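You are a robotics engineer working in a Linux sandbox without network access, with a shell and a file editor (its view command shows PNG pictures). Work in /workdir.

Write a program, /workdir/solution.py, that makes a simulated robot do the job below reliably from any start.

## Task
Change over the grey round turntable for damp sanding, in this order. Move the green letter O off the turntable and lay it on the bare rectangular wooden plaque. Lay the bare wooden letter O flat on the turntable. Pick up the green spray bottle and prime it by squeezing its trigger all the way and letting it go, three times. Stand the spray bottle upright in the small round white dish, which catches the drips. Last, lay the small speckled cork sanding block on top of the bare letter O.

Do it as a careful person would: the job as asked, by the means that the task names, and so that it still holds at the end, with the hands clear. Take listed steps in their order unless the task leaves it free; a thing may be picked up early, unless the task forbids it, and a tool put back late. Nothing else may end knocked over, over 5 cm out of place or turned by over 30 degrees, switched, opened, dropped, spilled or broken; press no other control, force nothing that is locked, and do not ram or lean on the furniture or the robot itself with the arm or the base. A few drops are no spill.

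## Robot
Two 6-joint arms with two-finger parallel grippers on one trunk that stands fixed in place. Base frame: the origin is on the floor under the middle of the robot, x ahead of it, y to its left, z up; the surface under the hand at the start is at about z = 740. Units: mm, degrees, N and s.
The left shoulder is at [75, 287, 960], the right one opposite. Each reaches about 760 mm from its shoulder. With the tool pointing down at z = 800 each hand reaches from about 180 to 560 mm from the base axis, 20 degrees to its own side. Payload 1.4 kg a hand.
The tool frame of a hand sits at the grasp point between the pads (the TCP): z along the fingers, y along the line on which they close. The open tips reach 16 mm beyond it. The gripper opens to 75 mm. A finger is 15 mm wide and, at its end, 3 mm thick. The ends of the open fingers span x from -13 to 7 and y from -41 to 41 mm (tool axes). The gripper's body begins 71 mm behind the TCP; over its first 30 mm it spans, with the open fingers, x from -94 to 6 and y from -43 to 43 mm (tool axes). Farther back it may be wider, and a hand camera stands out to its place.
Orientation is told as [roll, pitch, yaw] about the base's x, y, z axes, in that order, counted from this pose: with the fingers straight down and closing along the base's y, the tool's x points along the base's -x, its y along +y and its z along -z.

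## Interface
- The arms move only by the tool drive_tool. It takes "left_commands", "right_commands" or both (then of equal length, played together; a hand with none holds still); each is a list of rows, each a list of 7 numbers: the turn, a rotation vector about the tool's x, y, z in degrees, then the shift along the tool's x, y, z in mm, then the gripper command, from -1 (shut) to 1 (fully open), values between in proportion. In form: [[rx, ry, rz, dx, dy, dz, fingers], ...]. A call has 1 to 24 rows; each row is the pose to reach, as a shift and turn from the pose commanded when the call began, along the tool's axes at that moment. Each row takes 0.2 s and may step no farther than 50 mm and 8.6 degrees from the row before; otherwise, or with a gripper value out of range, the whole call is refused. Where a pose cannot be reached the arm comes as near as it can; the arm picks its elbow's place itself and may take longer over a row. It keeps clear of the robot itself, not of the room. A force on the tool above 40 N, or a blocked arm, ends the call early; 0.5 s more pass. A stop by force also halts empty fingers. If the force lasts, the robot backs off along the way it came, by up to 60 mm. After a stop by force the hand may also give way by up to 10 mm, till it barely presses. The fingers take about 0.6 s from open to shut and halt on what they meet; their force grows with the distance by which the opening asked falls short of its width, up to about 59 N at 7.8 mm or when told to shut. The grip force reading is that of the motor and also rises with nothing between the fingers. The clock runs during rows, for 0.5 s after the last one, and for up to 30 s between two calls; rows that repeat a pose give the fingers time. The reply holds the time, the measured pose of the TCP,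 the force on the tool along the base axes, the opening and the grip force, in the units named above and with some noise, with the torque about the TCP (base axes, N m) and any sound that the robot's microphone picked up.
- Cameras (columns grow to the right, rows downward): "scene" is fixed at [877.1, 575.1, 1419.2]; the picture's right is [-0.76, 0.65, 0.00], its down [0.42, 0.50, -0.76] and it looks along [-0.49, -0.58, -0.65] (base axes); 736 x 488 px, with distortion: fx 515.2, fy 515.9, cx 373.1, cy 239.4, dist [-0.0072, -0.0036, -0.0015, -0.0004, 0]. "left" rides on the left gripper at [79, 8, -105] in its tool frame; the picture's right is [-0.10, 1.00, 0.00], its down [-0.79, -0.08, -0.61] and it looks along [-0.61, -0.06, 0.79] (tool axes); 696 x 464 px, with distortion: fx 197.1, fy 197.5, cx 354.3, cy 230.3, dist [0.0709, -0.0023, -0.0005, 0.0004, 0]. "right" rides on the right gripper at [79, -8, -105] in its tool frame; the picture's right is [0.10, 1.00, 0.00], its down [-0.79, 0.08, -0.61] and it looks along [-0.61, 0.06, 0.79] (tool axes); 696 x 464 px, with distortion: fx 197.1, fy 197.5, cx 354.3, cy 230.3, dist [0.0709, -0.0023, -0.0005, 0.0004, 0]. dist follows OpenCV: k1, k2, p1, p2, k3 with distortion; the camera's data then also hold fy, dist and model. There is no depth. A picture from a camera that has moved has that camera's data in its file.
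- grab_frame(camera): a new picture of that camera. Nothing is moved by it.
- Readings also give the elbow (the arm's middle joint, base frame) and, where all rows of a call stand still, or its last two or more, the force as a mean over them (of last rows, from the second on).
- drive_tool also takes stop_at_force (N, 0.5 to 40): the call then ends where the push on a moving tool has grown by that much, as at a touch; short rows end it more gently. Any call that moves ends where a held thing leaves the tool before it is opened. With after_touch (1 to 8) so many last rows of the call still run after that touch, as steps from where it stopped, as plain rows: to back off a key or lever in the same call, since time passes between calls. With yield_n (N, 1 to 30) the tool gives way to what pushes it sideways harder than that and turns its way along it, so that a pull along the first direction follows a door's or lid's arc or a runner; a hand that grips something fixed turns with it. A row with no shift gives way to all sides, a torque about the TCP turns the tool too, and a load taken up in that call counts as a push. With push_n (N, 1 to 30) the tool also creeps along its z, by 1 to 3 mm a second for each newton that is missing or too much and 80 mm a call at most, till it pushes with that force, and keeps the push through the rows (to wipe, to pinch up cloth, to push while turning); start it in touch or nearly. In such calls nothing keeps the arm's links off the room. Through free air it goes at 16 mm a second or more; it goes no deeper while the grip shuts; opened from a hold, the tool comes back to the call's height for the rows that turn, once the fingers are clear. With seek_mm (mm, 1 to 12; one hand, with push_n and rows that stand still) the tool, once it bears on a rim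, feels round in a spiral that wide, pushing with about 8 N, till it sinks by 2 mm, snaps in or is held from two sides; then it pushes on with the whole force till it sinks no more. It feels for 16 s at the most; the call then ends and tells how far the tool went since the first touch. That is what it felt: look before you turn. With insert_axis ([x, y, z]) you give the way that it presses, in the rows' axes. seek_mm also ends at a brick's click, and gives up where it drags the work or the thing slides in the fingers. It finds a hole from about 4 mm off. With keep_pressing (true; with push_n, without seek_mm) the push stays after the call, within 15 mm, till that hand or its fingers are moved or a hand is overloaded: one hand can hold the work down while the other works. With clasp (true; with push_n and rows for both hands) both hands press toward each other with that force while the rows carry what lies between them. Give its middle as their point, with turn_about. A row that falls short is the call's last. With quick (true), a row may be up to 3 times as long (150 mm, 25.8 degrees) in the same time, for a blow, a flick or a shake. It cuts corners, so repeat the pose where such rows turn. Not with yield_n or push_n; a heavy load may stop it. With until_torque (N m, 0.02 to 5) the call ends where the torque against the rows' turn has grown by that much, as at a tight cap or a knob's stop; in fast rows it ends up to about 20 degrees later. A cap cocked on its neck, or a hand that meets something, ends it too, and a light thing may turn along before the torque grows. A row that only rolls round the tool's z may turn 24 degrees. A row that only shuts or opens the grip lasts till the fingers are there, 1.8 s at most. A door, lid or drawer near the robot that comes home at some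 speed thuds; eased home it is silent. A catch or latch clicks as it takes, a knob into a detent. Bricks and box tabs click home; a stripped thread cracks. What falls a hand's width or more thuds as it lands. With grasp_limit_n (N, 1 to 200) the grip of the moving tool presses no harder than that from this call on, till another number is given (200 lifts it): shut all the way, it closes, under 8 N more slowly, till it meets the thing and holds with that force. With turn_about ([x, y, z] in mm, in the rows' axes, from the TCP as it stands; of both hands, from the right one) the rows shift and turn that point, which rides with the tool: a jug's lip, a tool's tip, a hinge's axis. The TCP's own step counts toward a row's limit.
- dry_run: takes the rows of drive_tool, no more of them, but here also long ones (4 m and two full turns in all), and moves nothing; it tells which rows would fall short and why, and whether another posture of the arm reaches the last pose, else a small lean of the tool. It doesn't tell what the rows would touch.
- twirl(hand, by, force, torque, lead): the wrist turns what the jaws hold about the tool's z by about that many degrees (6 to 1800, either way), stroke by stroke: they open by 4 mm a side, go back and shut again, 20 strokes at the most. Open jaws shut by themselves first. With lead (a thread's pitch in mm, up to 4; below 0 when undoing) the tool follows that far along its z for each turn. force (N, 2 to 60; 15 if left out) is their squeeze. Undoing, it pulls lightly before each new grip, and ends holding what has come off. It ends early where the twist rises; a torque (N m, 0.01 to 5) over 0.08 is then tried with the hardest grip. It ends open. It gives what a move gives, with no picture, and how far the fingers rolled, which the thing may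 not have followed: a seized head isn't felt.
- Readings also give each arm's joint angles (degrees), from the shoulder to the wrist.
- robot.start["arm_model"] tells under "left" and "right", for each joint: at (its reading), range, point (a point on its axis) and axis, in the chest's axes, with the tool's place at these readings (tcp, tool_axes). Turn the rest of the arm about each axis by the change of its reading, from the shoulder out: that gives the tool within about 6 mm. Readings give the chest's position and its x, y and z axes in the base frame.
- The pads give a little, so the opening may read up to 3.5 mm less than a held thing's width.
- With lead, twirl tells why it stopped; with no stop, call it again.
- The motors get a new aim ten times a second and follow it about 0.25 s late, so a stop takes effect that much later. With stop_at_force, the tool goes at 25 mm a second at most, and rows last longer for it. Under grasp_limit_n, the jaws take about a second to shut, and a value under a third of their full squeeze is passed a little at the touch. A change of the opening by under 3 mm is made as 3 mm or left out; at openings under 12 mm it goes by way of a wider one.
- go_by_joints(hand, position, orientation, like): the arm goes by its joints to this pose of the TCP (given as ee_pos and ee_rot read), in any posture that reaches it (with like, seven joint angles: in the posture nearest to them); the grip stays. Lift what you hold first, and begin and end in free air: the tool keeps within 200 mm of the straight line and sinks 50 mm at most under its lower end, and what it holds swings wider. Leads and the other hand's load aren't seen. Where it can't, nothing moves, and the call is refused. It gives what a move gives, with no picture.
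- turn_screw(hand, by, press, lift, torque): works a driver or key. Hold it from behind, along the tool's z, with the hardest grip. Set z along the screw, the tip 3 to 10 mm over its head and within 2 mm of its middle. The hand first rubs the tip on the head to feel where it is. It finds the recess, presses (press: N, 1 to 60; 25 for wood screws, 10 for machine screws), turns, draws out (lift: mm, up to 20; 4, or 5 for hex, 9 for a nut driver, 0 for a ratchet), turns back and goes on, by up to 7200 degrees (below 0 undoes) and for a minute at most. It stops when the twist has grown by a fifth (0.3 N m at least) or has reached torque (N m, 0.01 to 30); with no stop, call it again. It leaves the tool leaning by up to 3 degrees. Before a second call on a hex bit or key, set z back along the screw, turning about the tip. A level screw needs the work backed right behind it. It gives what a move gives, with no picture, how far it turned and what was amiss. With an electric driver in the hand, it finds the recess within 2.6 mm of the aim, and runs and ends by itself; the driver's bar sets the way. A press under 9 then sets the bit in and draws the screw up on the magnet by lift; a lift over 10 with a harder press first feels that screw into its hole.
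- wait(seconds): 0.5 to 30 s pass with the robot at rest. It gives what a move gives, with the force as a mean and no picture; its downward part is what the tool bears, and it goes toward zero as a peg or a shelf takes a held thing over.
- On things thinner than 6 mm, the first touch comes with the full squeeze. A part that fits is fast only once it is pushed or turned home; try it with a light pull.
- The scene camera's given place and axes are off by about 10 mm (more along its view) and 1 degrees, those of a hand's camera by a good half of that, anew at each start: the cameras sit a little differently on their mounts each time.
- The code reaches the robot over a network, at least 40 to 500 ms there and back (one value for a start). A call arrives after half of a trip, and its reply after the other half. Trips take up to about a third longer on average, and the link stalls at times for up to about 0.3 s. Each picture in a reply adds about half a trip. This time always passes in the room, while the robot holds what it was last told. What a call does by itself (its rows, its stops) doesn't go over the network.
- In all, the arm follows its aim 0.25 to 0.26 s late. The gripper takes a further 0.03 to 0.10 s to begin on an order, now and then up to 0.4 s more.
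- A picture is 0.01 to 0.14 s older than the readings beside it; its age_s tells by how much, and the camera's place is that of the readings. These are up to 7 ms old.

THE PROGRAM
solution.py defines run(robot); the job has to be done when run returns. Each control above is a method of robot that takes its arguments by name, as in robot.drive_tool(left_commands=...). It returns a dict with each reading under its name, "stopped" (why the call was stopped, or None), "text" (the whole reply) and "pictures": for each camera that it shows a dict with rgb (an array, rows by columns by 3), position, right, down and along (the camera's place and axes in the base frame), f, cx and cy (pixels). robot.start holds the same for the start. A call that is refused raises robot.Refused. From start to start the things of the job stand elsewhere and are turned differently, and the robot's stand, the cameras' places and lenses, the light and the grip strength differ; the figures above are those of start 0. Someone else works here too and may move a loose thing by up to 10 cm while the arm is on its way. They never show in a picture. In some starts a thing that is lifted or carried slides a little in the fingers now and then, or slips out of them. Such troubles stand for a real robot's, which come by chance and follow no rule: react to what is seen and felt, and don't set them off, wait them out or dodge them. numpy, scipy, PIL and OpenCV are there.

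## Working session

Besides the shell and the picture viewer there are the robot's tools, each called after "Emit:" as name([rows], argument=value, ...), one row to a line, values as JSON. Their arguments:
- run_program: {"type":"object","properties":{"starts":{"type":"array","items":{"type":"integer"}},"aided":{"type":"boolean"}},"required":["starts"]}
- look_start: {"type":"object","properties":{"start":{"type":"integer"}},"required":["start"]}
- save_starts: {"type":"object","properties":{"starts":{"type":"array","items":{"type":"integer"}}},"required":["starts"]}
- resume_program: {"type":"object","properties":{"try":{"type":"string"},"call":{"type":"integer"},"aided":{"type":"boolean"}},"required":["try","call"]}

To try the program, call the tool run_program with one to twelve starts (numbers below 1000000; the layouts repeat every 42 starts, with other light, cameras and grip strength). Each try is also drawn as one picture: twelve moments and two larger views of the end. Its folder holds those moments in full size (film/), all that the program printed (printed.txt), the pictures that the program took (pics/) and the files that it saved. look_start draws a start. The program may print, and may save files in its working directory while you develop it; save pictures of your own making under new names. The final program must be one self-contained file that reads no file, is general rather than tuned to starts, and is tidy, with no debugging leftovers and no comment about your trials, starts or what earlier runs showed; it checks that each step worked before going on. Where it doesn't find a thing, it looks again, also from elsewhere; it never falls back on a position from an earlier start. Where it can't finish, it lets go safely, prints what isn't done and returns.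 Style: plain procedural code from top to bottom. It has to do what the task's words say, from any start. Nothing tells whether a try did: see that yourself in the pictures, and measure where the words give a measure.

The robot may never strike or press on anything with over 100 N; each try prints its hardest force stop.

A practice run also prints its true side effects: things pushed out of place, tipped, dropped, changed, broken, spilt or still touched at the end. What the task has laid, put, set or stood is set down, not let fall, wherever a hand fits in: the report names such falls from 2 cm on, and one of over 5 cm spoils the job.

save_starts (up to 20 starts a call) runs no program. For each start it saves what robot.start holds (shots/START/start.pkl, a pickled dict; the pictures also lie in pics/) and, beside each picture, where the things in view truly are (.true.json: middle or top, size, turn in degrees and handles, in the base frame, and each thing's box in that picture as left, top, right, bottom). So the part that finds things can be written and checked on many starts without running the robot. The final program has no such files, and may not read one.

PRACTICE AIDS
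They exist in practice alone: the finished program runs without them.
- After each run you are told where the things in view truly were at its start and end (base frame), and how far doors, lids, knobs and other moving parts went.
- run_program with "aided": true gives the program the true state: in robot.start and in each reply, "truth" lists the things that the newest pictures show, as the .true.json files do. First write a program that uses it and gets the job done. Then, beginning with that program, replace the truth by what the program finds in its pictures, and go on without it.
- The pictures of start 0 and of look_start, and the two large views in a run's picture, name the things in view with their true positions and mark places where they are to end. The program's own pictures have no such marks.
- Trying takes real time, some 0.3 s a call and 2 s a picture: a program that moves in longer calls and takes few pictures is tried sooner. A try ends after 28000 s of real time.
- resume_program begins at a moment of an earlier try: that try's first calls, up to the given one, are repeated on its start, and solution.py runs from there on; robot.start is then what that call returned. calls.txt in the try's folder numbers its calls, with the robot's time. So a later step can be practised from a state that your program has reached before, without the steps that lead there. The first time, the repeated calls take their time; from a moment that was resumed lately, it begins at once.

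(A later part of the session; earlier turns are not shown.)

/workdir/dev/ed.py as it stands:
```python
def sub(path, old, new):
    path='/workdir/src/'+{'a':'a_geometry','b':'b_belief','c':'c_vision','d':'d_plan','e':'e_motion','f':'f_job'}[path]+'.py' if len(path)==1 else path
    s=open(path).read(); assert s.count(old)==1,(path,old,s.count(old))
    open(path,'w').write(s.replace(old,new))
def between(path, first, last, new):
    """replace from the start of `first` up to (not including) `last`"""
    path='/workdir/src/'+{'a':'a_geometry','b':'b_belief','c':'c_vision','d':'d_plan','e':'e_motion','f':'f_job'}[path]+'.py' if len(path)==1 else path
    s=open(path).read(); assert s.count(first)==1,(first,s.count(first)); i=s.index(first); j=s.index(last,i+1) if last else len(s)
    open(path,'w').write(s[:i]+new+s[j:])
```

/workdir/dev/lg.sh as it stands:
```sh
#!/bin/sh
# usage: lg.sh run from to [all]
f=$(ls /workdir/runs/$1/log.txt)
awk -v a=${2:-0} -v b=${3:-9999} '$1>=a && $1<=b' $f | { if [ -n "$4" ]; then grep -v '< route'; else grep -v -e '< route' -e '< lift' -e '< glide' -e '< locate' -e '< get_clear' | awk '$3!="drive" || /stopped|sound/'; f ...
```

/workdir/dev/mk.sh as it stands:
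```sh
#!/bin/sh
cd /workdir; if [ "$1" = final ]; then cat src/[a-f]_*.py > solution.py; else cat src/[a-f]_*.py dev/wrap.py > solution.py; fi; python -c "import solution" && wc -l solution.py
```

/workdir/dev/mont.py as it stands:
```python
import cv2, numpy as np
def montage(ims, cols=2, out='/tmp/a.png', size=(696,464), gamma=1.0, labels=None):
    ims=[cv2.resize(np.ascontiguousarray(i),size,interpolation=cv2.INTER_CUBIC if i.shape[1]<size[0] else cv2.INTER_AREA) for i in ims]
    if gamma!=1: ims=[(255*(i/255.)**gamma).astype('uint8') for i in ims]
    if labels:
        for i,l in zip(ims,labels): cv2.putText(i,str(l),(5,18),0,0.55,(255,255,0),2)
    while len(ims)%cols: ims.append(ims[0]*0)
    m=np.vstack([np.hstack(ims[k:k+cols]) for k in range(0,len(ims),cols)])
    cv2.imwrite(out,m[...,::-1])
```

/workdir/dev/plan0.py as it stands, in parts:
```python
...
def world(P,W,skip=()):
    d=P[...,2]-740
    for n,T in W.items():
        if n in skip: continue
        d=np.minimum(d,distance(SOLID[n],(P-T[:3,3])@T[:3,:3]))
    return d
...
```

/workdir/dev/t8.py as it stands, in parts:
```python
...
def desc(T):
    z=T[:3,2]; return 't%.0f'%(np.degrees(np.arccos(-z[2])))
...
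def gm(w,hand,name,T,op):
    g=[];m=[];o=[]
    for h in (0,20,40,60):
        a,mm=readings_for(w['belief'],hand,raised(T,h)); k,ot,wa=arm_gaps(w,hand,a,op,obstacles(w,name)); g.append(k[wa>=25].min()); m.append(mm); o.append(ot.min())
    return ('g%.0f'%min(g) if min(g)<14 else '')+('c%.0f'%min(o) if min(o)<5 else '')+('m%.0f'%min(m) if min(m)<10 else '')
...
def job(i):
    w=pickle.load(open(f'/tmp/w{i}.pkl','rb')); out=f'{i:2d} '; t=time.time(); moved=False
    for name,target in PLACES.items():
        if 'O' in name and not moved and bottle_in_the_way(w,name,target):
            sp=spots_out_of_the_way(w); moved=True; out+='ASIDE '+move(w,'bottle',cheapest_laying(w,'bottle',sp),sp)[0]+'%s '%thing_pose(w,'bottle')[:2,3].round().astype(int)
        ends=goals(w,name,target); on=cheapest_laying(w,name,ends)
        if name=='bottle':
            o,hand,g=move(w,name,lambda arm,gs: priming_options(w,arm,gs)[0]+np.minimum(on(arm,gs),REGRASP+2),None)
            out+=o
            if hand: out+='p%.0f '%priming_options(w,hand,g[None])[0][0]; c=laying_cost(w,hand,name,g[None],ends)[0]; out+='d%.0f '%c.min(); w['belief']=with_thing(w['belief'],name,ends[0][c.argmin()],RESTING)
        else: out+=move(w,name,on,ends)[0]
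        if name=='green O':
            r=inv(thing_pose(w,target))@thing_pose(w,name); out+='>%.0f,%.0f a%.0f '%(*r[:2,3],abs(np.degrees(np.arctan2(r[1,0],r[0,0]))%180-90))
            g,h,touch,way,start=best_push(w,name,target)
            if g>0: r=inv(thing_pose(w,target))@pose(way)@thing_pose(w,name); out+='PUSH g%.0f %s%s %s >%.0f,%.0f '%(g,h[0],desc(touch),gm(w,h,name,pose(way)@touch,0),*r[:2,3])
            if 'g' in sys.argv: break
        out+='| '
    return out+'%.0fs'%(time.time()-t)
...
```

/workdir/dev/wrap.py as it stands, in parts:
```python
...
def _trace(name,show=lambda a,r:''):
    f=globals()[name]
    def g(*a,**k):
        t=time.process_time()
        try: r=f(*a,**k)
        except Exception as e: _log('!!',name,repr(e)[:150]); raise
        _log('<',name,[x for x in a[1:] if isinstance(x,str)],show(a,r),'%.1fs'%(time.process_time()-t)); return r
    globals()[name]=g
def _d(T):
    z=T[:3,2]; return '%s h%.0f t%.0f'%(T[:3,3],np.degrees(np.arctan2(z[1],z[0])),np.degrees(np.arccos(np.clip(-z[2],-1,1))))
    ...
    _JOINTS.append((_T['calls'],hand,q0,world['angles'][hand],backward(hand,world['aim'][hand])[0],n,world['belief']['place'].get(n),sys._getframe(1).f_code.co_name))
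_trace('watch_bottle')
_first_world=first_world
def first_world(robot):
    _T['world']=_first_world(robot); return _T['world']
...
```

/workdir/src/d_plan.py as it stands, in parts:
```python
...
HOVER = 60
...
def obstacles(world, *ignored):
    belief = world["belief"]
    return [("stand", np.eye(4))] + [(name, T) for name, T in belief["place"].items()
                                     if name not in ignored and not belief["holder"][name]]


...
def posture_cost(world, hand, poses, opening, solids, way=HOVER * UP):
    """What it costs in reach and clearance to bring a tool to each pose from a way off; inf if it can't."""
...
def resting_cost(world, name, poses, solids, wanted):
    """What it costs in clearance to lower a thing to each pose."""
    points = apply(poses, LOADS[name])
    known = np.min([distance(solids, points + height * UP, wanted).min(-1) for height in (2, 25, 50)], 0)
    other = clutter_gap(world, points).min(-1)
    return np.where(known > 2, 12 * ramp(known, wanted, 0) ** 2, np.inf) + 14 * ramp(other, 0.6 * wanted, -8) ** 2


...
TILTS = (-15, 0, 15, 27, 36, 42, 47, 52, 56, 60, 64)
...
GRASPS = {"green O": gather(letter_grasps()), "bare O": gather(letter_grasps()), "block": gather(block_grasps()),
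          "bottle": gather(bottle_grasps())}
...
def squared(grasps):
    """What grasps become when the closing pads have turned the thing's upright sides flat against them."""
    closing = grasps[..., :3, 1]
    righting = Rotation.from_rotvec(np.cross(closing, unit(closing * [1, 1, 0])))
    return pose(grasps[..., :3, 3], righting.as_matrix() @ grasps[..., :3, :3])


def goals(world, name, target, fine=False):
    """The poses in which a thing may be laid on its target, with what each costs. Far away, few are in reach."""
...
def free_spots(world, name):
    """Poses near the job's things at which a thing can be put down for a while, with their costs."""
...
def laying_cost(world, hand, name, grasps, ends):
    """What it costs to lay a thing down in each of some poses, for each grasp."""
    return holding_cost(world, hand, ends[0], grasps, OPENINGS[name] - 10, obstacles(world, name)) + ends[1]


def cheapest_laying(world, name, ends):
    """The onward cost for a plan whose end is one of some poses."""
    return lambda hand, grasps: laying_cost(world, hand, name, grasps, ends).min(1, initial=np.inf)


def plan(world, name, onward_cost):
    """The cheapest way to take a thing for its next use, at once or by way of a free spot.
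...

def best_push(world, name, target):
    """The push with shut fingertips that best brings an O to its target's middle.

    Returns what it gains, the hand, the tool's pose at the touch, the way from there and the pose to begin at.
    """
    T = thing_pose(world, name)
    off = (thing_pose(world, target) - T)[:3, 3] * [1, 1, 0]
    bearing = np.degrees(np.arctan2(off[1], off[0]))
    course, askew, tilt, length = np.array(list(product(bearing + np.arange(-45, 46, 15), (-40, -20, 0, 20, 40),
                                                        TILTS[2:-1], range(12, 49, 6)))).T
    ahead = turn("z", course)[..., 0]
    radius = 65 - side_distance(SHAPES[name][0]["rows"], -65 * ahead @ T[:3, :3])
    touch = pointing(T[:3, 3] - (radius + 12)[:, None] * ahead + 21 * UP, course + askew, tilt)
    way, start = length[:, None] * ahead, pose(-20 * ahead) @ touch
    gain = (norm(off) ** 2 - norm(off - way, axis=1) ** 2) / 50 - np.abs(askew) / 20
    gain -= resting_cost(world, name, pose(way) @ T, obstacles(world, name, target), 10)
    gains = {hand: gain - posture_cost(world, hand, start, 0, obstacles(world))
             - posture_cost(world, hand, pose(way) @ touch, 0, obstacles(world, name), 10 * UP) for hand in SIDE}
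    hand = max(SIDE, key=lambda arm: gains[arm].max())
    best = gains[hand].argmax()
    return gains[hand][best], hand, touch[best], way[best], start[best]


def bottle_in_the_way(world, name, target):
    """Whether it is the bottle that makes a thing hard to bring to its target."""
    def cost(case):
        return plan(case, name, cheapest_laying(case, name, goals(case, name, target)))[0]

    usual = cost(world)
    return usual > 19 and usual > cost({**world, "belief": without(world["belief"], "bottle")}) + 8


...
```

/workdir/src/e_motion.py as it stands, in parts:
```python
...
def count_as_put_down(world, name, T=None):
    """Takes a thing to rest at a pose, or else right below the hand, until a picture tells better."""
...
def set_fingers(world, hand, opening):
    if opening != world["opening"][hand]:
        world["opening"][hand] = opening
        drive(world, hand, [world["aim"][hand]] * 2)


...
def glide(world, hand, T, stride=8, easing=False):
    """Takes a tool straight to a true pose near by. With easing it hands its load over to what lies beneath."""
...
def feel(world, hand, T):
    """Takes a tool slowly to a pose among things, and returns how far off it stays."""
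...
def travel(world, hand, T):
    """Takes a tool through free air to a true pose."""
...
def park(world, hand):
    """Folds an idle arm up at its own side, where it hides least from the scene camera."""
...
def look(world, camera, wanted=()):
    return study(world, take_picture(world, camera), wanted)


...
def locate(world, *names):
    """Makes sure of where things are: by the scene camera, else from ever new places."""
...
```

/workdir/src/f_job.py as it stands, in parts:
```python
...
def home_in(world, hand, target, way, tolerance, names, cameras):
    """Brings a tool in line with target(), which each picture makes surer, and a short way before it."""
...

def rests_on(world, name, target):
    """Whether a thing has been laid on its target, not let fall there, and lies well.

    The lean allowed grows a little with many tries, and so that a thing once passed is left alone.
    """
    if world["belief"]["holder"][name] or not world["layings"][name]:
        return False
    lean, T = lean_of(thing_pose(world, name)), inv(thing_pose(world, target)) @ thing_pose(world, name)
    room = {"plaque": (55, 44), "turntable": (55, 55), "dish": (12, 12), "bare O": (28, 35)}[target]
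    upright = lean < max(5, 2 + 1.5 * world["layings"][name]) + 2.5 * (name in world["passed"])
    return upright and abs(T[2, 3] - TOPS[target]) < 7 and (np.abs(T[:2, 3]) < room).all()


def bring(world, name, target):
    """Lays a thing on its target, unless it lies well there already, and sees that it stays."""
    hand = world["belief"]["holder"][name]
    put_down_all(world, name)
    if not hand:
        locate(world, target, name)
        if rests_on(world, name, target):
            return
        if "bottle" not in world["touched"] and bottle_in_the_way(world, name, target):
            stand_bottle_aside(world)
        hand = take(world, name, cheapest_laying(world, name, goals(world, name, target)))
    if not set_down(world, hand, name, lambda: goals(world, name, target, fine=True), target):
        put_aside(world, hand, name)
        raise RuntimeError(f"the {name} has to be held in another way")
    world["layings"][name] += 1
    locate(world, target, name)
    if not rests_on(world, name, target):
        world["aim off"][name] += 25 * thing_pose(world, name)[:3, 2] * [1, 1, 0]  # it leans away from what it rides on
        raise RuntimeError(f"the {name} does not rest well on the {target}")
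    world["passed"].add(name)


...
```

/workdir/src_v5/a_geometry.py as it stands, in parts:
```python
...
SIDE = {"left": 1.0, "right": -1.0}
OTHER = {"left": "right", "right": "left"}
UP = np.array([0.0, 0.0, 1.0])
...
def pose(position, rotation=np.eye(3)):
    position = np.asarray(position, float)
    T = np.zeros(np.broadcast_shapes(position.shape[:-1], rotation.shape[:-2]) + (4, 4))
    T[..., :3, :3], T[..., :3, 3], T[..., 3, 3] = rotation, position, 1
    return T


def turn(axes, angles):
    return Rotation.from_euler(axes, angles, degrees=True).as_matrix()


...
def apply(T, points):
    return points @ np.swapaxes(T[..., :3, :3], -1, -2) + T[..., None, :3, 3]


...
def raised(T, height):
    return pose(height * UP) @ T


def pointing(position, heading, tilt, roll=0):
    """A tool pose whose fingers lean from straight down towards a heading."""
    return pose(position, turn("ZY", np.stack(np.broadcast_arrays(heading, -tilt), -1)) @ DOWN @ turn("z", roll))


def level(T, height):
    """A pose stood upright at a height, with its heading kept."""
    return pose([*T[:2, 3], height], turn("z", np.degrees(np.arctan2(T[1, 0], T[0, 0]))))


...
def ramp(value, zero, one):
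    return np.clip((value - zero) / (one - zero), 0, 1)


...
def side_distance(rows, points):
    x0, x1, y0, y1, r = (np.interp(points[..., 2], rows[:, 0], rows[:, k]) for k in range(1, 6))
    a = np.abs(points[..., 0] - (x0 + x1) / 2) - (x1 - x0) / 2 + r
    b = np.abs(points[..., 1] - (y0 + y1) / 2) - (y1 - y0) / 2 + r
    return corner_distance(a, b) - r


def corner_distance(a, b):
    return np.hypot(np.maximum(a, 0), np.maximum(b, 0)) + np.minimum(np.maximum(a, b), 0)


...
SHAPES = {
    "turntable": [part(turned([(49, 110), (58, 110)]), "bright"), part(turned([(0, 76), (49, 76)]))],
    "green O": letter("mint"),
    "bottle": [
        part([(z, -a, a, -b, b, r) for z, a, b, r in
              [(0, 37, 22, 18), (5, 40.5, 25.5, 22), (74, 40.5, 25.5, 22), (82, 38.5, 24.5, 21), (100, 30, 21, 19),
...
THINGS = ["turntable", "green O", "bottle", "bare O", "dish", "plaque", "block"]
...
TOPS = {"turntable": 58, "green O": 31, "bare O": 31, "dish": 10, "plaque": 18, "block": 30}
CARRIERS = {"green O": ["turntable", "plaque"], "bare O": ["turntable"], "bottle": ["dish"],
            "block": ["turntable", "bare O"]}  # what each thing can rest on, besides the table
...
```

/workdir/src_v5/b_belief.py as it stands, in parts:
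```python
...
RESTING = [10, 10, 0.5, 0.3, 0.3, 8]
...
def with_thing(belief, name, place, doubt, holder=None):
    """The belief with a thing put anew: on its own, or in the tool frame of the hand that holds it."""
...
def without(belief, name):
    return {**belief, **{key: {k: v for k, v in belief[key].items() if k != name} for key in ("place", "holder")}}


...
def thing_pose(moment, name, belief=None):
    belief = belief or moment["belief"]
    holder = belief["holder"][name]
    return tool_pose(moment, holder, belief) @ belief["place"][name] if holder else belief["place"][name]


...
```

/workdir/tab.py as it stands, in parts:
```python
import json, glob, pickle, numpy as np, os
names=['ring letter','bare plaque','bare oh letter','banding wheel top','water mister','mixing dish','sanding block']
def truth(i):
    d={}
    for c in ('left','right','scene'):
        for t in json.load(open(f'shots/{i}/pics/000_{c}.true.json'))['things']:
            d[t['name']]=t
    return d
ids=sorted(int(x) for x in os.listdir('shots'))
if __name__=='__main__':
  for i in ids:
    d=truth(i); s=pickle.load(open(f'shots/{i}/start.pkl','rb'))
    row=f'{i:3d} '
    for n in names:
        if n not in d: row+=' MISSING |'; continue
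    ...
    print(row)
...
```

```bash
cd /workdir; cat > /tmp/q.py <<'EOF'
import sys; sys.path.insert(0,'dev')
from load import *
for i in (37,34,0,29):
    w=pickle.load(open(f'/tmp/w{i}.pkl','rb'))
    P=thing_pose(w,'plaque')
    print(i,'plaque',P[:2,3],np.degrees(np.arctan2(P[1,0],P[0,0])).round())
    for n in THINGS: print('   ',n,thing_pose(w,n)[:3,3],(inv(P)@thing_pose(w,n))[:2,3])
    print('   shoulders',apply(inv(P),np.array([[60,300,740.],[60,-300,740]]))[:,:2])
EOF
python /tmp/q.py; ls runs/040_start1045 runs/040_start1045/film
```

```text
37 plaque [725.7 -80.4] 137.0
    turntable [ 636.  -197.8  740.6] [-14.3 147.1]
    green O [ 631.2 -230.1  797.7] [-32.8 173.9]
    bottle [587.3  54.2 740.3] [193.1  -4.2]
    bare O [ 276.6 -152.7  739.9] [279.5 359. ]
    dish [738.3 222.1 740. ] [ 196.9 -230. ]
    plaque [725.7 -80.4 739.5] [0. 0.]
    block [441.4 -91.5 740.1] [200.5 201.9]
   shoulders [[746.5 175.2]
 [337.7 614.3]]
34 plaque [728.3 -43.8] -63.0
    turntable [ 601.  -162.8  740.3] [  47.6 -167.6]
    green O [ 615.2 -147.5  797.8] [  40.6 -148. ]
    bottle [477.  173.3 740.3] [-307.9 -124.4]
    bare O [ 396.2 -115.3  739.8] [ -88.2 -328.1]
    dish [610.8 245.6 739.7] [-311.1   27.7]
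    plaque [728.3 -43.8 739.7] [-0.  0.]
    block [292.6  11.9 739.8] [-248.7 -362.1]
   shoulders [[-611.3 -437.3]
 [ -77.6 -711.5]]
0 plaque [688.3 -21.9] -38.0
    turntable [ 601.  -163.2  740.4] [  17.4 -165.1]
    green O [ 608.2 -172.3  798. ] [  28.8 -168. ]
    bottle [516.1  84.3 740.6] [-201.1  -21.3]
    bare O [ 336.9 -218.5  739.6] [-157.7 -370.5]
    dish [591.3 282.4 739.8] [-262.9  181.4]
    plaque [688.3 -21.9 739.6] [0. 0.]
    block [310.6  -2.6 740. ] [-310.6 -215.8]
   shoulders [[-693.9 -129.8]
 [-326.8 -604.4]]
29 plaque [725.8 -46.6] -61.0
    turntable [ 601.1 -163.1  740.4] [  42.3 -165.3]
    green O [ 604.9 -146.5  797.7] [  29.6 -154.1]
    bottle [593.4  65.8 740.5] [-162.2  -62.1]
    bare O [279.4 -83.4 739.9] [-182.  -409.2]
    dish [554.3 258.7 739.7] [-350.1   -3.8]
    plaque [725.8 -46.6 739.8] [-0.  0.]
    block [422.2 -16.  739.8] [-172.6 -251.6]
   shoulders [[-623.7 -417.6]
 [ -97.4 -705.7]]
runs/040_start1045:
calls.txt
film
film.png
log.txt
pics
printed.txt
snaps.pkl
solution.py

runs/040_start1045/film:
00_0s.png
01_30s.png
02_65s.png
03_89s.png
04_106s.png
05_127s.png
06_159s.png
07_181s.png
08_234s.png
09_277s.png
10_327s.png
11_384s.png
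```

```bash
cd /workdir; cat > /tmp/e4.py <<'EOF'
import sys; sys.path.insert(0,'dev')
from ed import *
between('d','def goals(','def free_spots','''def goals(world, name, target, fine=False):
    """The poses in which a thing may be laid on its target, with what each costs.

    Far away, few are in reach. There an O may be laid at the plaque's near end, to be pushed on later.
    """
    base = world["belief"]["place"][target]
    base = pose(world["aim off"][name]) @ level(base, base[2, 3])
    step = 5 if fine or np.hypot(base[0, 3] - 60, abs(base[1, 3]) - 300) > 690 else 10
    if target == "plaque":
        along, across = np.r_[-60, -48, np.arange(-36, 37, 12 * step / 10), 48, 60], np.arange(-39, 40, 3)
    else:
        along = across = {"turntable": [-30, -15, 0, 15, 30], "bare O": [-10, 0, 10], "dish": [0]}[target]
    x, y, heading = np.meshgrid(along, across, np.arange(0, 360, step), indexing="ij")
    rotations = turn("z", heading.ravel()).reshape(x.shape + (3, 3))
    poses = base @ pose(np.stack([x, y, 0 * x + TOPS[target]], -1), rotations)
    cost = {"plaque": 7, "bare O": 1}.get(target, 0) * ramp(np.abs(heading % 180 - 90), 0, 45)
    if target == "plaque":
        steady = corner_distance(np.abs(x) - 32, np.abs(y) - 10) < 30
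        cost += np.where(steady, np.minimum(x ** 2 / 100, 4 + np.abs(x) / 5) + y ** 2 / 100, np.inf)
    else:
        cost += (x ** 2 + y ** 2) / (200 if target == "turntable" else 40)
    solids = obstacles(world, name, target, *CARRIERS.get(target, ()))
    cost += [resting_cost(world, name, row, solids, 10) for row in poses]
    keep = np.isfinite(cost) & (np.argsort(np.argsort(cost, 1), 1) < 3) & (cost < cost.min() + 25)
    return poses[keep], cost[keep] - cost.min()


''')
EOF
python /tmp/e4.py;python dev/t8.py g 0 34 37 29 14 19
```

```text
 0 26r~11t61 Lg10 >-24,24 a70 9s
34 36l~21t62 L >-60,-3 a30 PUSH g36 lt56  >-20,23 13s
37 ASIDE 12lt55 L [630 150] 33rt60 Lm9 >60,-18 a55 PUSH g35 lt56  >28,-35 11s
29 ASIDE 2lt75 L [750 240] 18lt60 L >-36,-3 a10 PUSH g24 lt56  >-2,9 16s
14 19rt60 L >-24,6 a70 PUSH g9 lt42  >-1,13 12s
19 21rt60 Lg9 >12,-18 a55 PUSH g2 lt52  >0,-16 30s
```

```bash
cd /workdir; cat > /tmp/q.py <<'EOF'
import sys; sys.path.insert(0,'dev')
from load import *
w=pickle.load(open(f'/tmp/w37.pkl','rb'))
w['belief']=with_thing(w['belief'],'bottle',pose([630,150,740]),RESTING)
P=thing_pose(w,'plaque'); name='green O'
for label,ww in (('bottle aside',w),('no bottle',{**w,'belief':without(w['belief'],'bottle')})):
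  ends=goals(ww,name,'plaque'); gs,gc=GRASPS[name]
  now=thing_pose(ww,name)
  print(label,len(ends[0]))
  for hand in SIDE:
    take=posture_cost(ww,hand,now@gs,64,obstacles(ww,name))
    c=laying_cost(ww,hand,name,squared(gs),ends)+gc[:,None]
    for k in np.argsort(c.min(1))[:400:2][:6]:
        e=c[k].argmin(); r=inv(P)@ends[0][e]
        print(hand,'tot %.0f gc %.0f endcost %.0f take %.0f'%(c[k,e],gc[k],ends[1][e],take[k]),r[:2,3],'a%.0f'%abs(np.degrees(np.arctan2(r[1,0],r[0,0]))%180-90))
EOF
python /tmp/q.py
```

```text
bottle aside 1468
left tot 19 gc 4 endcost 13 take inf [ 60. -18.] a5
left tot 19 gc 4 endcost 13 take inf [ 60. -12.] a20
left tot 26 gc 3 endcost 15 take inf [60. -9.] a30
left tot 26 gc 11 endcost 13 take inf [ 60. -18.] a5
left tot 27 gc 11 endcost 13 take inf [ 60. -12.] a20
left tot 28 gc 3 endcost 13 take inf [ 60. -18.] a5
right tot 33 gc 4 endcost 25 take 0 [ 60. -18.] a55
right tot 40 gc 3 endcost 25 take inf [ 60. -18.] a55
right tot 42 gc 11 endcost 25 take inf [ 60. -18.] a55
right tot 42 gc 27 endcost 12 take inf [ 48. -15.] a20
right tot 42 gc 25 endcost 14 take inf [60. -9.] a25
right tot 43 gc 27 endcost 13 take 0 [ 60. -15.] a10
no bottle 1468
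left tot 19 gc 4 endcost 13 take inf [ 60. -18.] a5
left tot 19 gc 4 endcost 13 take inf [ 60. -12.] a20
left tot 26 gc 3 endcost 15 take inf [60. -9.] a30
left tot 26 gc 11 endcost 13 take inf [ 60. -18.] a5
left tot 27 gc 11 endcost 13 take inf [ 60. -12.] a20
left tot 28 gc 3 endcost 13 take inf [ 60. -18.] a5
right tot 33 gc 4 endcost 25 take 0 [ 60. -18.] a55
right tot 40 gc 3 endcost 25 take inf [ 60. -18.] a55
right tot 42 gc 11 endcost 25 take inf [ 60. -18.] a55
right tot 42 gc 27 endcost 12 take inf [ 48. -15.] a20
right tot 42 gc 25 endcost 14 take inf [60. -9.] a25
right tot 43 gc 27 endcost 13 take 0 [ 60. -15.] a10
```

```bash
cd /workdir; cat > /tmp/q.py <<'EOF'
import sys; sys.path.insert(0,'dev')
from load import *
for i in (37,34,0):
  w=pickle.load(open(f'/tmp/w{i}.pkl','rb'))
  if i==37: w['belief']=with_thing(w['belief'],'bottle',pose([630,150,740]),RESTING)
  P=thing_pose(w,'plaque'); name='green O'
  ends=goals(w,name,'plaque'); on=cheapest_laying(w,name,ends)
  for only in SIDE:
    c,hand,g,spot=plan(w,name,lambda h,gs: on(h,gs)+(0 if h==only else 1000))
    print(i,only,c,hand,None if spot is None else spot[:3,3], len(free_spots(w,name)[0]))
EOF
python /tmp/q.py
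```

```text
37 left 49.70528941697095 right [ 405. -210.  740.] 86
37 right 32.6771969322408 right None 86
34 left 35.89469311028681 left None 89
34 right 40.935104113584075 right None 89
0 left 54.42074352299038 right [405.  70. 740.] 32
0 right 26.02687556717363 right None 32
```

```bash
cd /workdir; cat > /tmp/e5.py <<'EOF'
import sys; sys.path.insert(0,'dev')
from ed import *
between('d','def best_push(','def bottle_in_the_way','''def best_push(world, name, target):
    """The push with shut fingertips that best brings an O to its target's middle: what it gains and the hand.

    Then, in the O's frame, the tool's first and last pose and the pose that the O gets.
    """
    course, askew, tilt, length = np.array(list(product(range(0, 360, 12), range(-40, 41, 20), TILTS[3:-1],
                                                        range(18, 49, 6)))).T
    T, ahead = thing_pose(world, name), turn("z", course)[..., 0]
    wall = 65 - side_distance(SHAPES[name][0]["rows"], -65 * ahead)
    touch = pointing(21 * UP - (wall[:, None] + 12) * ahead, course + askew, tilt)
    pushed = pose(length[:, None] * ahead)
    first, last = pose(-20 * ahead) @ touch, pushed @ touch
    before, after = ((inv(thing_pose(world, target)) @ U)[..., :2, 3] ** 2 @ [1, 2] for U in (T, T @ pushed))
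    gain = (before - after) / 50 - np.abs(askew) / 20
    gain -= resting_cost(world, name, T @ pushed, obstacles(world, name, target), 10)
    gains = {hand: gain - posture_cost(world, hand, T @ first, 0, obstacles(world))
             - posture_cost(world, hand, T @ last, 0, obstacles(world, name), 10 * UP) for hand in SIDE}
    hand = max(SIDE, key=lambda arm: gains[arm].max())
    best = gains[hand].argmax()
    return gains[hand][best], hand, first[best], last[best], pushed[best]


''')
sub('f','''def rests_on(''','''def push_on(world, name, target):
    """Pushes an O that had to be laid well short of its target's middle farther on."""
    gain, hand, first, last, pushed = best_push(world, name, target)
    if gain < 12:
        return
    park(world, OTHER[hand])
    set_fingers(world, hand, 0)
    travel(world, hand, raised(thing_pose(world, name) @ first, HOVER))
    home_in(world, hand, lambda: thing_pose(world, name) @ first, 35 * UP, 3, [name], [hand])
    T = thing_pose(world, name)
    if feel(world, hand, T @ first) < 7 and feel(world, hand, T @ last) < 12:
        count_as_put_down(world, name, T @ pushed)
    glide(world, hand, T @ first)
    glide(world, hand, raised(T @ first, HOVER))
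    set_fingers(world, hand, 75)
    look(world, hand, [name])
    locate(world, target, name)


def rests_on(''')
sub('f','''    locate(world, target, name)
    if not rests_on(world, name, target):
''','''    locate(world, target, name)
    if target == "plaque" and rests_on(world, name, target):
        push_on(world, name, target)
    if not rests_on(world, name, target):
''')
sub('f','"plaque": (55, 44)','"plaque": (70, 45)')
EOF
python /tmp/e5.py
python - <<'EOF'
s=open('/workdir/dev/t8.py').read()
i=s.index("            g,h,touch,way,start=best_push"); j=s.index("            if 'g' in sys.argv")
s=s[:i]+"""            t0=time.time(); g,h,first,last,pushed=best_push(w,name,target); T=thing_pose(w,name)
            if g>0: r=inv(thing_pose(w,target))@T@pushed; out+='PUSH g%.0f %s%s %s >%.0f,%.0f (%.1fs)'%(g,h[0],desc(last),gm(w,h,name,T@last,0),*r[:2,3],time.time()-t0)
"""+s[j:]
open('/workdir/dev/t8.py','w').write(s)
s=open('/workdir/dev/wrap.py').read()
s=s.replace("_trace('watch_bottle')","_trace('watch_bottle')\n_trace('best_push',lambda a,r:'gain %.0f %s %s seat %s -> %s'%(r[0],r[1],_d(thing_pose(a[0],a[1])@r[3]),(inv(thing_pose(a[0],a[2]))@thing_pose(a[0],a[1]))[:2,3],(inv(thing_pose(a[0],a[2]))@thing_pose(a[0],a[1])@r[4])[:2,3]))\n_trace('push_on',lambda a,r:'seat %s'%(inv(thing_pose(a[0],a[2]))@thing_pose(a[0],a[1]))[:2,3])")
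open('/workdir/dev/wrap.py','w').write(s)
EOF
python dev/t8.py g 0 34 37 29 14 19 1 8; dev/mk.sh
```

```text
 0 26r~11t61 Lg10 >-24,24 a70 11s
34 36l~21t62 L >-60,-3 a30 PUSH g50 lt56  >-22,14 (0.2s)15s
37 ASIDE 12lt55 L [630 150] 33rt60 Lm9 >60,-18 a55 PUSH g20 lt52  >33,-31 (0.2s)12s
29 ASIDE 2lt75 L [750 240] 18lt60 L >-36,-3 a10 PUSH g24 lt56  >-1,7 (0.2s)19s
14 19rt60 L >-24,6 a70 PUSH g7 lt42  >-7,11 (0.2s)14s
19 21rt60 Lg9 >12,-18 a55 PUSH g3 lt52  >-6,-15 (0.2s)31s
 1 9lt56 L >0,21 a30 PUSH g11 lt36  >12,8 (0.2s)2s
 8 3lt56 L >0,-21 a0 2s
1985 solution.py
```

Emit:
run_program(starts=[1045,1042,1037,37], aided=true)

```text
start 1045: the program ran to its end; ended at 636 s after 354 calls; force stops 0; side effects: none; picture: runs/041_start1045/film.png
truly, at the start (base frame, mm): ring letter middle [631.0, -230.0, 813.0], turned -129.0 degrees; bare plaque middle [725.0, -81.0, 749.0], turned 137.0 degrees; bare oh letter middle [277.0, -153.0, 755.0], turned -44.0 degrees; banding wheel top top [636.0, -198.0, 798.0], turned -135.0 degrees; water mister middle [595.0, 51.0, 852.0], turned 163.0 degrees; small spray bottle trigger middle [624.0, 42.0, 920.0], turned to -0.0 degrees (shut 0.0, open 20.0); mixing dish middle [738.0, 222.0, 754.0], turned 171.0 degrees; sanding block middle [442.0, -91.0, 755.0], turned -21.0 degrees; stencilled tee letter middle [257.0, -400.0, 755.0], turned -135.0 degrees; banding wheel head middle [636.0, -198.0, 792.0], turned to 0.0 degrees (shut 0.0, open 360.0); mosaic letter middle [170.0, -492.0, 755.0], turned -135.0 degrees; banding wheel middle [636.0, -198.0, 762.0], turned -135.0 degrees
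truly, at the end (base frame, mm): ring letter middle [737.0, -38.0, 773.0], turned -79.0 degrees; bare plaque middle [731.0, -82.0, 749.0], turned 136.0 degrees; bare oh letter middle [635.0, -199.0, 813.0], turned -90.0 degrees; banding wheel top top [636.0, -198.0, 798.0], turned -134.0 degrees; water mister middle [745.0, 222.0, 862.0], turned 173.0 degrees; small spray bottle trigger middle [776.0, 220.0, 929.0], turned to -0.0 degrees (shut 0.0, open 20.0); mixing dish middle [736.0, 222.0, 754.0], turned 170.0 degrees; sanding block middle [640.0, -201.0, 844.0], turned -4.0 degrees; jar lid middle [355.0, -659.0, 819.0], turned 160.0 degrees; mosaic letter middle [170.0, -492.0, 755.0], turned -135.0 degrees; stencilled tee letter middle [257.0, -400.0, 755.0], turned -135.0 degrees; tub lid middle [117.0, -667.0, 789.0], turned 171.0 degrees; sage paint jar middle [355.0, -659.0, 782.0], turned 160.0 degrees; filler tub middle [117.0, -667.0, 765.0], turned 171.0 degrees; black paintbrush middle [298.0, -824.0, 829.0], turned -174.0 degrees; stencilled serif letter middle [-21.0, -535.0, 755.0], turned -135.0 degrees
truly, parts that move: small spray bottle trigger turns from 0 (shut) to 20 (open) degrees: -0 at the start, -0 to 20 on the way, -0 at the end; banding wheel head turns from 0 (shut) to 360 (open) degrees: 0 at the start, -5 to 0.8 on the way, 0.8 at the end; glue gun trigger turns from 0 (shut) to 22 (open) degrees: -0 at the start, -0 to -0 on the way, -0 at the end; glue gun switch slides from 0 (shut) to 16 (open) mm: 0 at the start, 0 to 0 on the way, 0 at the end
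Trouble: the green O slipped out of the right hand
Trouble: the right arm stopped (right hand): the held thing left the tool; the commanded pose is now the measured one
The turntable is changed over.

start 1042: the program ran to its end; ended at 489 s after 257 calls; force stops 0; side effects: none; picture: runs/041_start1042/film.png
truly, at the start (base frame, mm): ring letter middle [615.0, -147.0, 813.0], turned -172.0 degrees; bare plaque middle [728.0, -44.0, 749.0], turned -63.0 degrees; bare oh letter middle [397.0, -115.0, 755.0], turned 167.0 degrees; banding wheel top top [601.0, -163.0, 798.0], turned -135.0 degrees; water mister middle [470.0, 178.0, 852.0], turned -33.0 degrees; small spray bottle trigger middle [444.0, 194.0, 920.0], turned to -0.0 degrees (shut 0.0, open 20.0); mixing dish middle [610.0, 245.0, 754.0], turned -46.0 degrees; sanding block middle [293.0, 12.0, 755.0], turned -128.0 degrees; jar lid middle [319.0, -624.0, 819.0], turned 160.0 degrees; stencilled tee letter middle [222.0, -365.0, 755.0], turned -135.0 degrees; mosaic letter middle [135.0, -457.0, 755.0], turned -135.0 degrees; sage paint jar middle [319.0, -624.0, 782.0], turned 160.0 degrees; grey paintbrush middle [457.0, -532.0, 746.0], turned -57.0 degrees; crumpled glove middle [423.0, -648.0, 746.0]; black paintbrush middle [263.0, -789.0, 829.0], turned -174.0 degrees; crumpled glove middle [428.0, -718.0, 745.0]
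truly, at the end (base frame, mm): ring letter middle [732.0, -23.0, 773.0], turned -129.0 degrees; bare plaque middle [731.0, -47.0, 749.0], turned -64.0 degrees; bare oh letter middle [602.0, -163.0, 813.0], turned 162.0 degrees; water mister middle [601.0, 246.0, 861.0], turned -3.0 degrees; small spray bottle trigger middle [570.0, 248.0, 929.0], turned to -0.0 degrees (shut 0.0, open 20.0); mixing dish middle [610.0, 245.0, 754.0], turned -46.0 degrees; sanding block middle [604.0, -161.0, 844.0], turned -129.0 degrees; jar lid middle [319.0, -624.0, 819.0], turned 160.0 degrees; sage paint jar middle [319.0, -624.0, 782.0], turned 160.0 degrees; mosaic letter middle [135.0, -457.0, 755.0], turned -135.0 degrees; stencilled tee letter middle [222.0, -365.0, 755.0], turned -135.0 degrees; tub lid middle [81.0, -632.0, 789.0], turned 171.0 degrees; filler tub middle [81.0, -632.0, 765.0], turned 171.0 degrees; black paintbrush middle [263.0, -789.0, 829.0], turned -174.0 degrees; jar lid middle [114.0, -775.0, 805.0], turned -142.0 degrees; grey paintbrush middle [457.0, -532.0, 746.0], turned -57.0 degrees
truly, parts that move: small spray bottle trigger turns from 0 (shut) to 20 (open) degrees: -0 at the start, -0 to 20 on the way, -0 at the end; banding wheel head turns from 0 (shut) to 360 (open) degrees: 0 at the start, -1.5 to 0.6 on the way, -1 at the end
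The turntable is changed over.

start 1037: the program ran to its end; ended at 581 s after 389 calls; force stops 0; side effects: none; picture: runs/041_start1037/film.png
truly, at the start (base frame, mm): ring letter middle [605.0, -146.0, 813.0], turned 21.0 degrees; bare plaque middle [725.0, -47.0, 749.0], turned -61.0 degrees; bare oh letter middle [280.0, -83.0, 755.0], turned 29.0 degrees; water mister middle [586.0, 71.0, 852.0], turned -37.0 degrees; small spray bottle trigger middle [562.0, 89.0, 920.0], turned to -0.0 degrees (shut 0.0, open 20.0); mixing dish middle [554.0, 258.0, 754.0], turned 109.0 degrees; sanding block middle [422.0, -16.0, 755.0], turned -153.0 degrees; jar lid middle [319.0, -624.0, 819.0], turned 160.0 degrees; stencilled tee letter middle [222.0, -365.0, 755.0], turned -135.0 degrees; mosaic letter middle [135.0, -457.0, 755.0], turned -135.0 degrees; sage paint jar middle [319.0, -624.0, 782.0], turned 160.0 degrees; tub lid middle [81.0, -632.0, 789.0], turned 171.0 degrees; grey paintbrush middle [457.0, -532.0, 746.0], turned -57.0 degrees; filler tub middle [81.0, -632.0, 765.0], turned 171.0 degrees; crumpled glove middle [423.0, -648.0, 746.0]; black paintbrush middle [262.0, -789.0, 829.0], turned -174.0 degrees
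truly, at the end (base frame, mm): ring letter middle [721.0, -40.0, 773.0], turned 41.0 degrees; bare plaque middle [726.0, -48.0, 749.0], turned -61.0 degrees; bare oh letter middle [600.0, -163.0, 813.0], turned -82.0 degrees; banding wheel top top [601.0, -163.0, 798.0], turned -131.0 degrees; water mister middle [549.0, 265.0, 861.0], turned -61.0 degrees; small spray bottle trigger middle [533.0, 292.0, 929.0], turned to -0.0 degrees (shut 0.0, open 20.0); mixing dish middle [555.0, 257.0, 754.0], turned 109.0 degrees; sanding block middle [604.0, -165.0, 844.0], turned -175.0 degrees; jar lid middle [319.0, -624.0, 819.0], turned 160.0 degrees; sage paint jar middle [319.0, -624.0, 782.0], turned 160.0 degrees; mosaic letter middle [135.0, -457.0, 755.0], turned -135.0 degrees; tub lid middle [81.0, -632.0, 789.0], turned 171.0 degrees; stencilled tee letter middle [222.0, -365.0, 755.0], turned -135.0 degrees; filler tub middle [81.0, -632.0, 765.0], turned 171.0 degrees; black paintbrush middle [262.0, -789.0, 829.0], turned -174.0 degrees; jar lid middle [113.0, -775.0, 805.0], turned -142.0 degrees
truly, parts that move: small spray bottle trigger turns from 0 (shut) to 20 (open) degrees: -0 at the start, -0 to 20 on the way, -0 at the end; banding wheel head turns from 0 (shut) to 360 (open) degrees: -0 at the start, -0 to 4.1 on the way, 4.1 at the end
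The turntable is changed over.

start 37: the program ran to its end; ended at 279 s after 133 calls; force stops 0; side effects: none; picture: runs/041_start37/film.png
truly, at the start (base frame, mm): ring letter middle [631.0, -230.0, 813.0], turned -129.0 degrees; bare plaque middle [726.0, -80.0, 749.0], turned 137.0 degrees; bare oh letter middle [277.0, -153.0, 755.0], turned -44.0 degrees; banding wheel top top [636.0, -198.0, 798.0], turned -135.0 degrees; water mister middle [595.0, 51.0, 852.0], turned 163.0 degrees; small spray bottle trigger middle [624.0, 42.0, 920.0], turned to -0.0 degrees (shut 0.0, open 20.0); mixing dish middle [738.0, 222.0, 754.0], turned 171.0 degrees; sanding block middle [442.0, -91.0, 755.0], turned -21.0 degrees; mosaic letter middle [171.0, -492.0, 755.0], turned -135.0 degrees; stencilled tee letter middle [258.0, -400.0, 755.0], turned -135.0 degrees; jar lid middle [355.0, -659.0, 819.0], turned 160.0 degrees; tub lid middle [117.0, -667.0, 789.0], turned 171.0 degrees; sage paint jar middle [355.0, -659.0, 782.0], turned 160.0 degrees; grey paintbrush middle [492.0, -567.0, 746.0], turned -57.0 degrees; black paintbrush middle [298.0, -824.0, 829.0], turned -174.0 degrees; crumpled glove middle [458.0, -684.0, 746.0]
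truly, at the end (base frame, mm): ring letter middle [700.0, -29.0, 773.0], turned -110.0 degrees; bare plaque middle [735.0, -81.0, 749.0], turned 135.0 degrees; bare oh letter middle [277.0, -153.0, 755.0], turned -44.0 degrees; banding wheel top top [636.0, -198.0, 798.0], turned -134.0 degrees; water mister middle [642.0, 149.0, 852.0], turned 152.0 degrees; small spray bottle trigger middle [669.0, 134.0, 920.0], turned to -0.0 degrees (shut 0.0, open 20.0); mixing dish middle [738.0, 222.0, 754.0], turned 171.0 degrees; sanding block middle [442.0, -91.0, 755.0], turned -21.0 degrees; jar lid middle [355.0, -659.0, 819.0], turned 160.0 degrees; mosaic letter middle [171.0, -492.0, 755.0], turned -135.0 degrees; stencilled tee letter middle [258.0, -400.0, 755.0], turned -135.0 degrees; tub lid middle [117.0, -667.0, 789.0], turned 171.0 degrees; sage paint jar middle [355.0, -659.0, 782.0], turned 160.0 degrees; filler tub middle [117.0, -667.0, 765.0], turned 171.0 degrees; black paintbrush middle [298.0, -824.0, 829.0], turned -174.0 degrees; jar lid middle [149.0, -810.0, 805.0], turned -142.0 degrees
truly, parts that move: small spray bottle trigger turns from 0 (shut) to 20 (open) degrees: -0 at the start, -0 to -0 on the way, -0 at the end; banding wheel head turns from 0 (shut) to 360 (open) degrees: 0 at the start, 0 to 1.3 on the way, 1.3 at the end
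Trouble: the green O does not rest well on the plaque
Trouble: no grasp of the green O will do
Trouble: no grasp of the green O will do
Trouble: no grasp of the green O will do
Trouble: no grasp of the green O will do
Trouble: no grasp of the green O will do
Trouble: no grasp of the green O will do
Not done: lay the green O on the plaque; lay the bare O on the turntable; prime the bottle; stand the bottle in the dish; lay the block on the bare O; check that all of it holds
```

```bash
cd /workdir; W=200 dev/lg.sh 041_start37 60 133 all | tail -90
```

```text
 63 134.8 look#21 scene bot | tur gre bot bar dis pla blo | (-1,0,0) bot(1,-0,2 t0/0)
 65 137.0 look#22 scene | tur gre bot bar dis pla blo | (-1,0,0) bot(0,-0,1 t0/0)
 65 137.0 < locate []
 69 141.9 < glide [left] miss [-0.9 2.4 -2.2] 0.5deg
 71 143.2 look#23 scene bot | tur gre bot bar dis pla blo | (-1,0,0) bot(0,-3,5 t2/2)
 71 143.2 < home_in [left] miss [-1.2 1.7 -4.3] 1.7deg
 72 146.2 drive l 7 [649.1 146.5 951.4] w 23.8 f 56.0 [-3.8 2. -3.2] 
 72 146.2 < glide [left] miss [-0.6 -0.8 1.1] 0.1deg
 73 148.2 drive l 6 [652.5 148.2 948.8] w 23.8 f 56.1 [3.5 -0.6 7.5] 
 73 148.2 < glide [left] miss [2.7 0.9 14.6] 1.7deg
 74 149.4 drive l 2 [652.2 147.5 950. ] w 23.8 f 56.3 [2.7 -1.1 0.9] 
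 75 151.3 drive l 2 [652.2 147.2 950.1] w 63.8 f 0.0 [-0.4 -0.5 -0.1] 
 76 153.7 drive l 8 [651.2 148.1 1004.3] w 63.8 f 0.1 [-7.4 0.8 -2.3] 
 76 153.7 < glide [left] miss [-0.9 0.9 -5.9] 0.7deg
 78 155.0 look#24 left bot | tur gre bot pla | (-1,0,0) bot(5,-2,0)
 78 155.0 < set_down [left, bottle] True
 80 157.1 look#25 scene bot | tur gre bot bar dis pla blo | (-0,0,0)
 80 157.1 < locate [bottle]
 80 157.1 < plan [green O] cost 43.0 right [605.1 -181. 826.2] h14 t56 spot False
 82 169.3 drive l 24 [332.1 427.8 1047.9] w 63.8 f 0.0 [2. 0.7 1.5] 
 83 171.7 drive l 8 [240.8 499.2 1044.3] w 63.8 f 0.1 [-0.5 -3.1 -3. ] 
 83 171.7 < travel [left] [233.6 506.8 1050. ] h50 t20 miss [0.2 0.9 -2.6]
 85 178.4 drive r 24 [544.7 -252.7 914.9] w 75.0 f 0.1 [1.6 -0.2 0.4] 
 86 180.5 drive r 7 [611.8 -182.8 873.8] w 75.0 f 0.1 [-5.4 -1.3 0. ] 
 86 180.5 < travel [right] [605.1 -181. 886.2] h14 t56 miss [-1.7 -2. 0.1]
 87 181.9 drive r 2 [611.9 -182.8 873.9] w 64.0 f 0.1 [-4.9 -1.1 1.5] 
 89 183.2 look#26 right gre | tur gre pla | (-1,0,0)
 90 188.3 drive r 4 [612.5 -176.7 848.1] w 64.0 f 0.0 [-0.4 -1.1 1.9] 
 90 188.3 < glide [right] miss [0.6 1.3 -1.5] 0.2deg
 92 189.6 look#27 right gre | tur gre | (-1,0,0)
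 92 189.6 < home_in [right] miss [0.4 1.2 -0.8] 0.4deg
 93 195.8 drive r 9 [611.9 -179.8 812.1] w 64.0 f 0.1 [0.6 0.6 1.7] 
 93 195.8 < glide [right] miss [-0.1 -1.9 -2.4] 0.3deg
 94 196.8 drive r 1 [610.7 -176.1 812.4] w 64.0 f 0.0 [4.8 1.1 -3.1] 
 94 196.8 < glide [right] miss [-1.3 1.9 -2.2] 0.4deg
 95 202.7 drive r 2 [611.3 -178.6 813.7] w 46.7 f 56.6 [2. 0.1 -1.5] 
 96 205.4 drive r 9 [605.1 -177.3 857. ] w 43.3 f 55.1 [-4.4 -1.5 -5.7] 
 96 205.4 < lift [right]
 98 206.7 look#28 right gre | tur gre | (-1,1,0) gre(0,-2,0 t9/9)
 98 206.7 < pick [right, green O]
100 214.0 drive r 13 [642.3 -5.3 831.8] w 43.1 f 54.1 [-15.7 -8.5 -1.5] 
100 214.0 < travel [right] [639.9 -3.7 845.1] h34 t50 miss [-3.8 -1. -3.2]
102 215.3 look#29 right gre? pla | tur pla | (-1,1,0) gre(0,-1,-0 t4/3)
104 219.8 look#30 scene pla | tur gre bot bar dis pla blo | (-1,1,0) gre(0,-1,-1 t4/4)
104 219.8 < locate [plaque]
105 223.6 drive r 5 [653.3 8.1 819.9] w 43.1 f 53.1 [-1.2 -1.7 -1.5] 
105 223.6 < glide [right] miss [-0.2 0. 0.4] 0.3deg
107 224.8 look#31 right gre pla | tur gre pla | (-1,0,0) gre(-0,-1,-0 t8/8)
107 224.8 < home_in [right] miss [-0. 0.1 0.1] 0.8deg
108 231.0 drive r 11 [654. 9.7 784.7] w 42.9 f 52.6 [-3.9 -2.1 0.5] 
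108 231.0 < glide [right] miss [0.2 1.9 6.4] 0.7deg
109 232.2 drive r 2 [656.2 7.9 784.2] w 42.9 f 52.5 [-8.4 -4.3 2.8] 
109 232.2 < glide [right] miss [2.4 0. 5.8] 0.6deg
110 234.6 drive r 8 [662. 10.6 783.5] w 42.8 f 52.4 [-9.7 -5.1 9.2] 
110 234.6 < glide [right] miss [8. 2.5 21.5] 2.6deg
111 236.0 drive r 3 [663.1 10.6 784.8] w 42.8 f 52.1 [-2.3 -0.7 0.2] 
112 237.4 drive r 2 [661.8 10.3 782.5] w 62.9 f 0.1 [-2.5 -1.3 -0.7] 
113 239.8 drive r 8 [660.8 10.8 839.3] w 62.9 f 0.0 [7.6 4.4 -3. ] 
113 239.8 < glide [right] miss [-0.8 0.6 -3.2] 0.4deg
115 241.0 look#32 right gre | gre | (-1,1,0) pla(-9,0,-1)
115 241.0 < set_down [right, green O, plaque] True 10.7s
118 246.7 look#33 scene pla gre | tur gre bot bar dis pla blo | JUMP [pla] (-1,1,0) pla(-0,-44,-0)
118 246.7 < locate [plaque, green O]
118 246.7 < get_clear []
120 249.7 look#34 scene pla gre | tur gre bot bar dis pla blo | (-1,1,0) pla(-0,-44,-0)
120 249.7 < locate [plaque, green O]
120 249.7 < plan [green O] cost inf None False spot False
120 249.7 < get_clear []
122 253.1 look#35 scene pla gre | tur gre bot bar dis pla blo | (-1,1,0) pla(-0,-44,-0)
122 253.1 < locate [plaque, green O]
122 253.1 < plan [green O] cost inf None False spot False
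122 253.1 < get_clear []
124 256.4 look#36 scene pla gre | tur gre bot bar dis pla blo | (-1,1,0) pla(-0,-44,-0)
124 256.4 < locate [plaque, green O]
124 256.4 < plan [green O] cost inf None False spot False
124 256.4 < get_clear []
126 259.7 look#37 scene pla gre | tur gre bot bar dis pla blo | (-1,1,0) pla(-0,-44,-0)
126 259.7 < locate [plaque, green O]
126 259.7 < plan [green O] cost inf None False spot False
126 259.7 < get_clear []
128 262.9 look#38 scene pla gre | tur gre bot bar dis pla blo | (-1,1,0) pla(-0,-44,-0)
128 262.9 < locate [plaque, green O]
128 262.9 < plan [green O] cost inf None False spot False
128 262.9 < get_clear []
130 266.1 look#39 scene pla gre | tur gre bot bar dis pla blo | (-1,1,0) pla(-0,-44,-0)
130 266.1 < locate [plaque, green O]
130 266.1 < plan [green O] cost inf None False spot False
132 274.6 drive r 24 [468. -352.7 997.9] w 62.9 f 0.1 [3. 0.2 -0.5] 
133 278.8 drive r 17 [243.9 -493.8 1043.5] w 62.9 f 0.1 [-2.2 4.8 -3.5] 
133 278.8 < travel [right] [233.6 -506.8 1050. ] h-50 t20 miss [-0.1 -0.3 -4.4]
```

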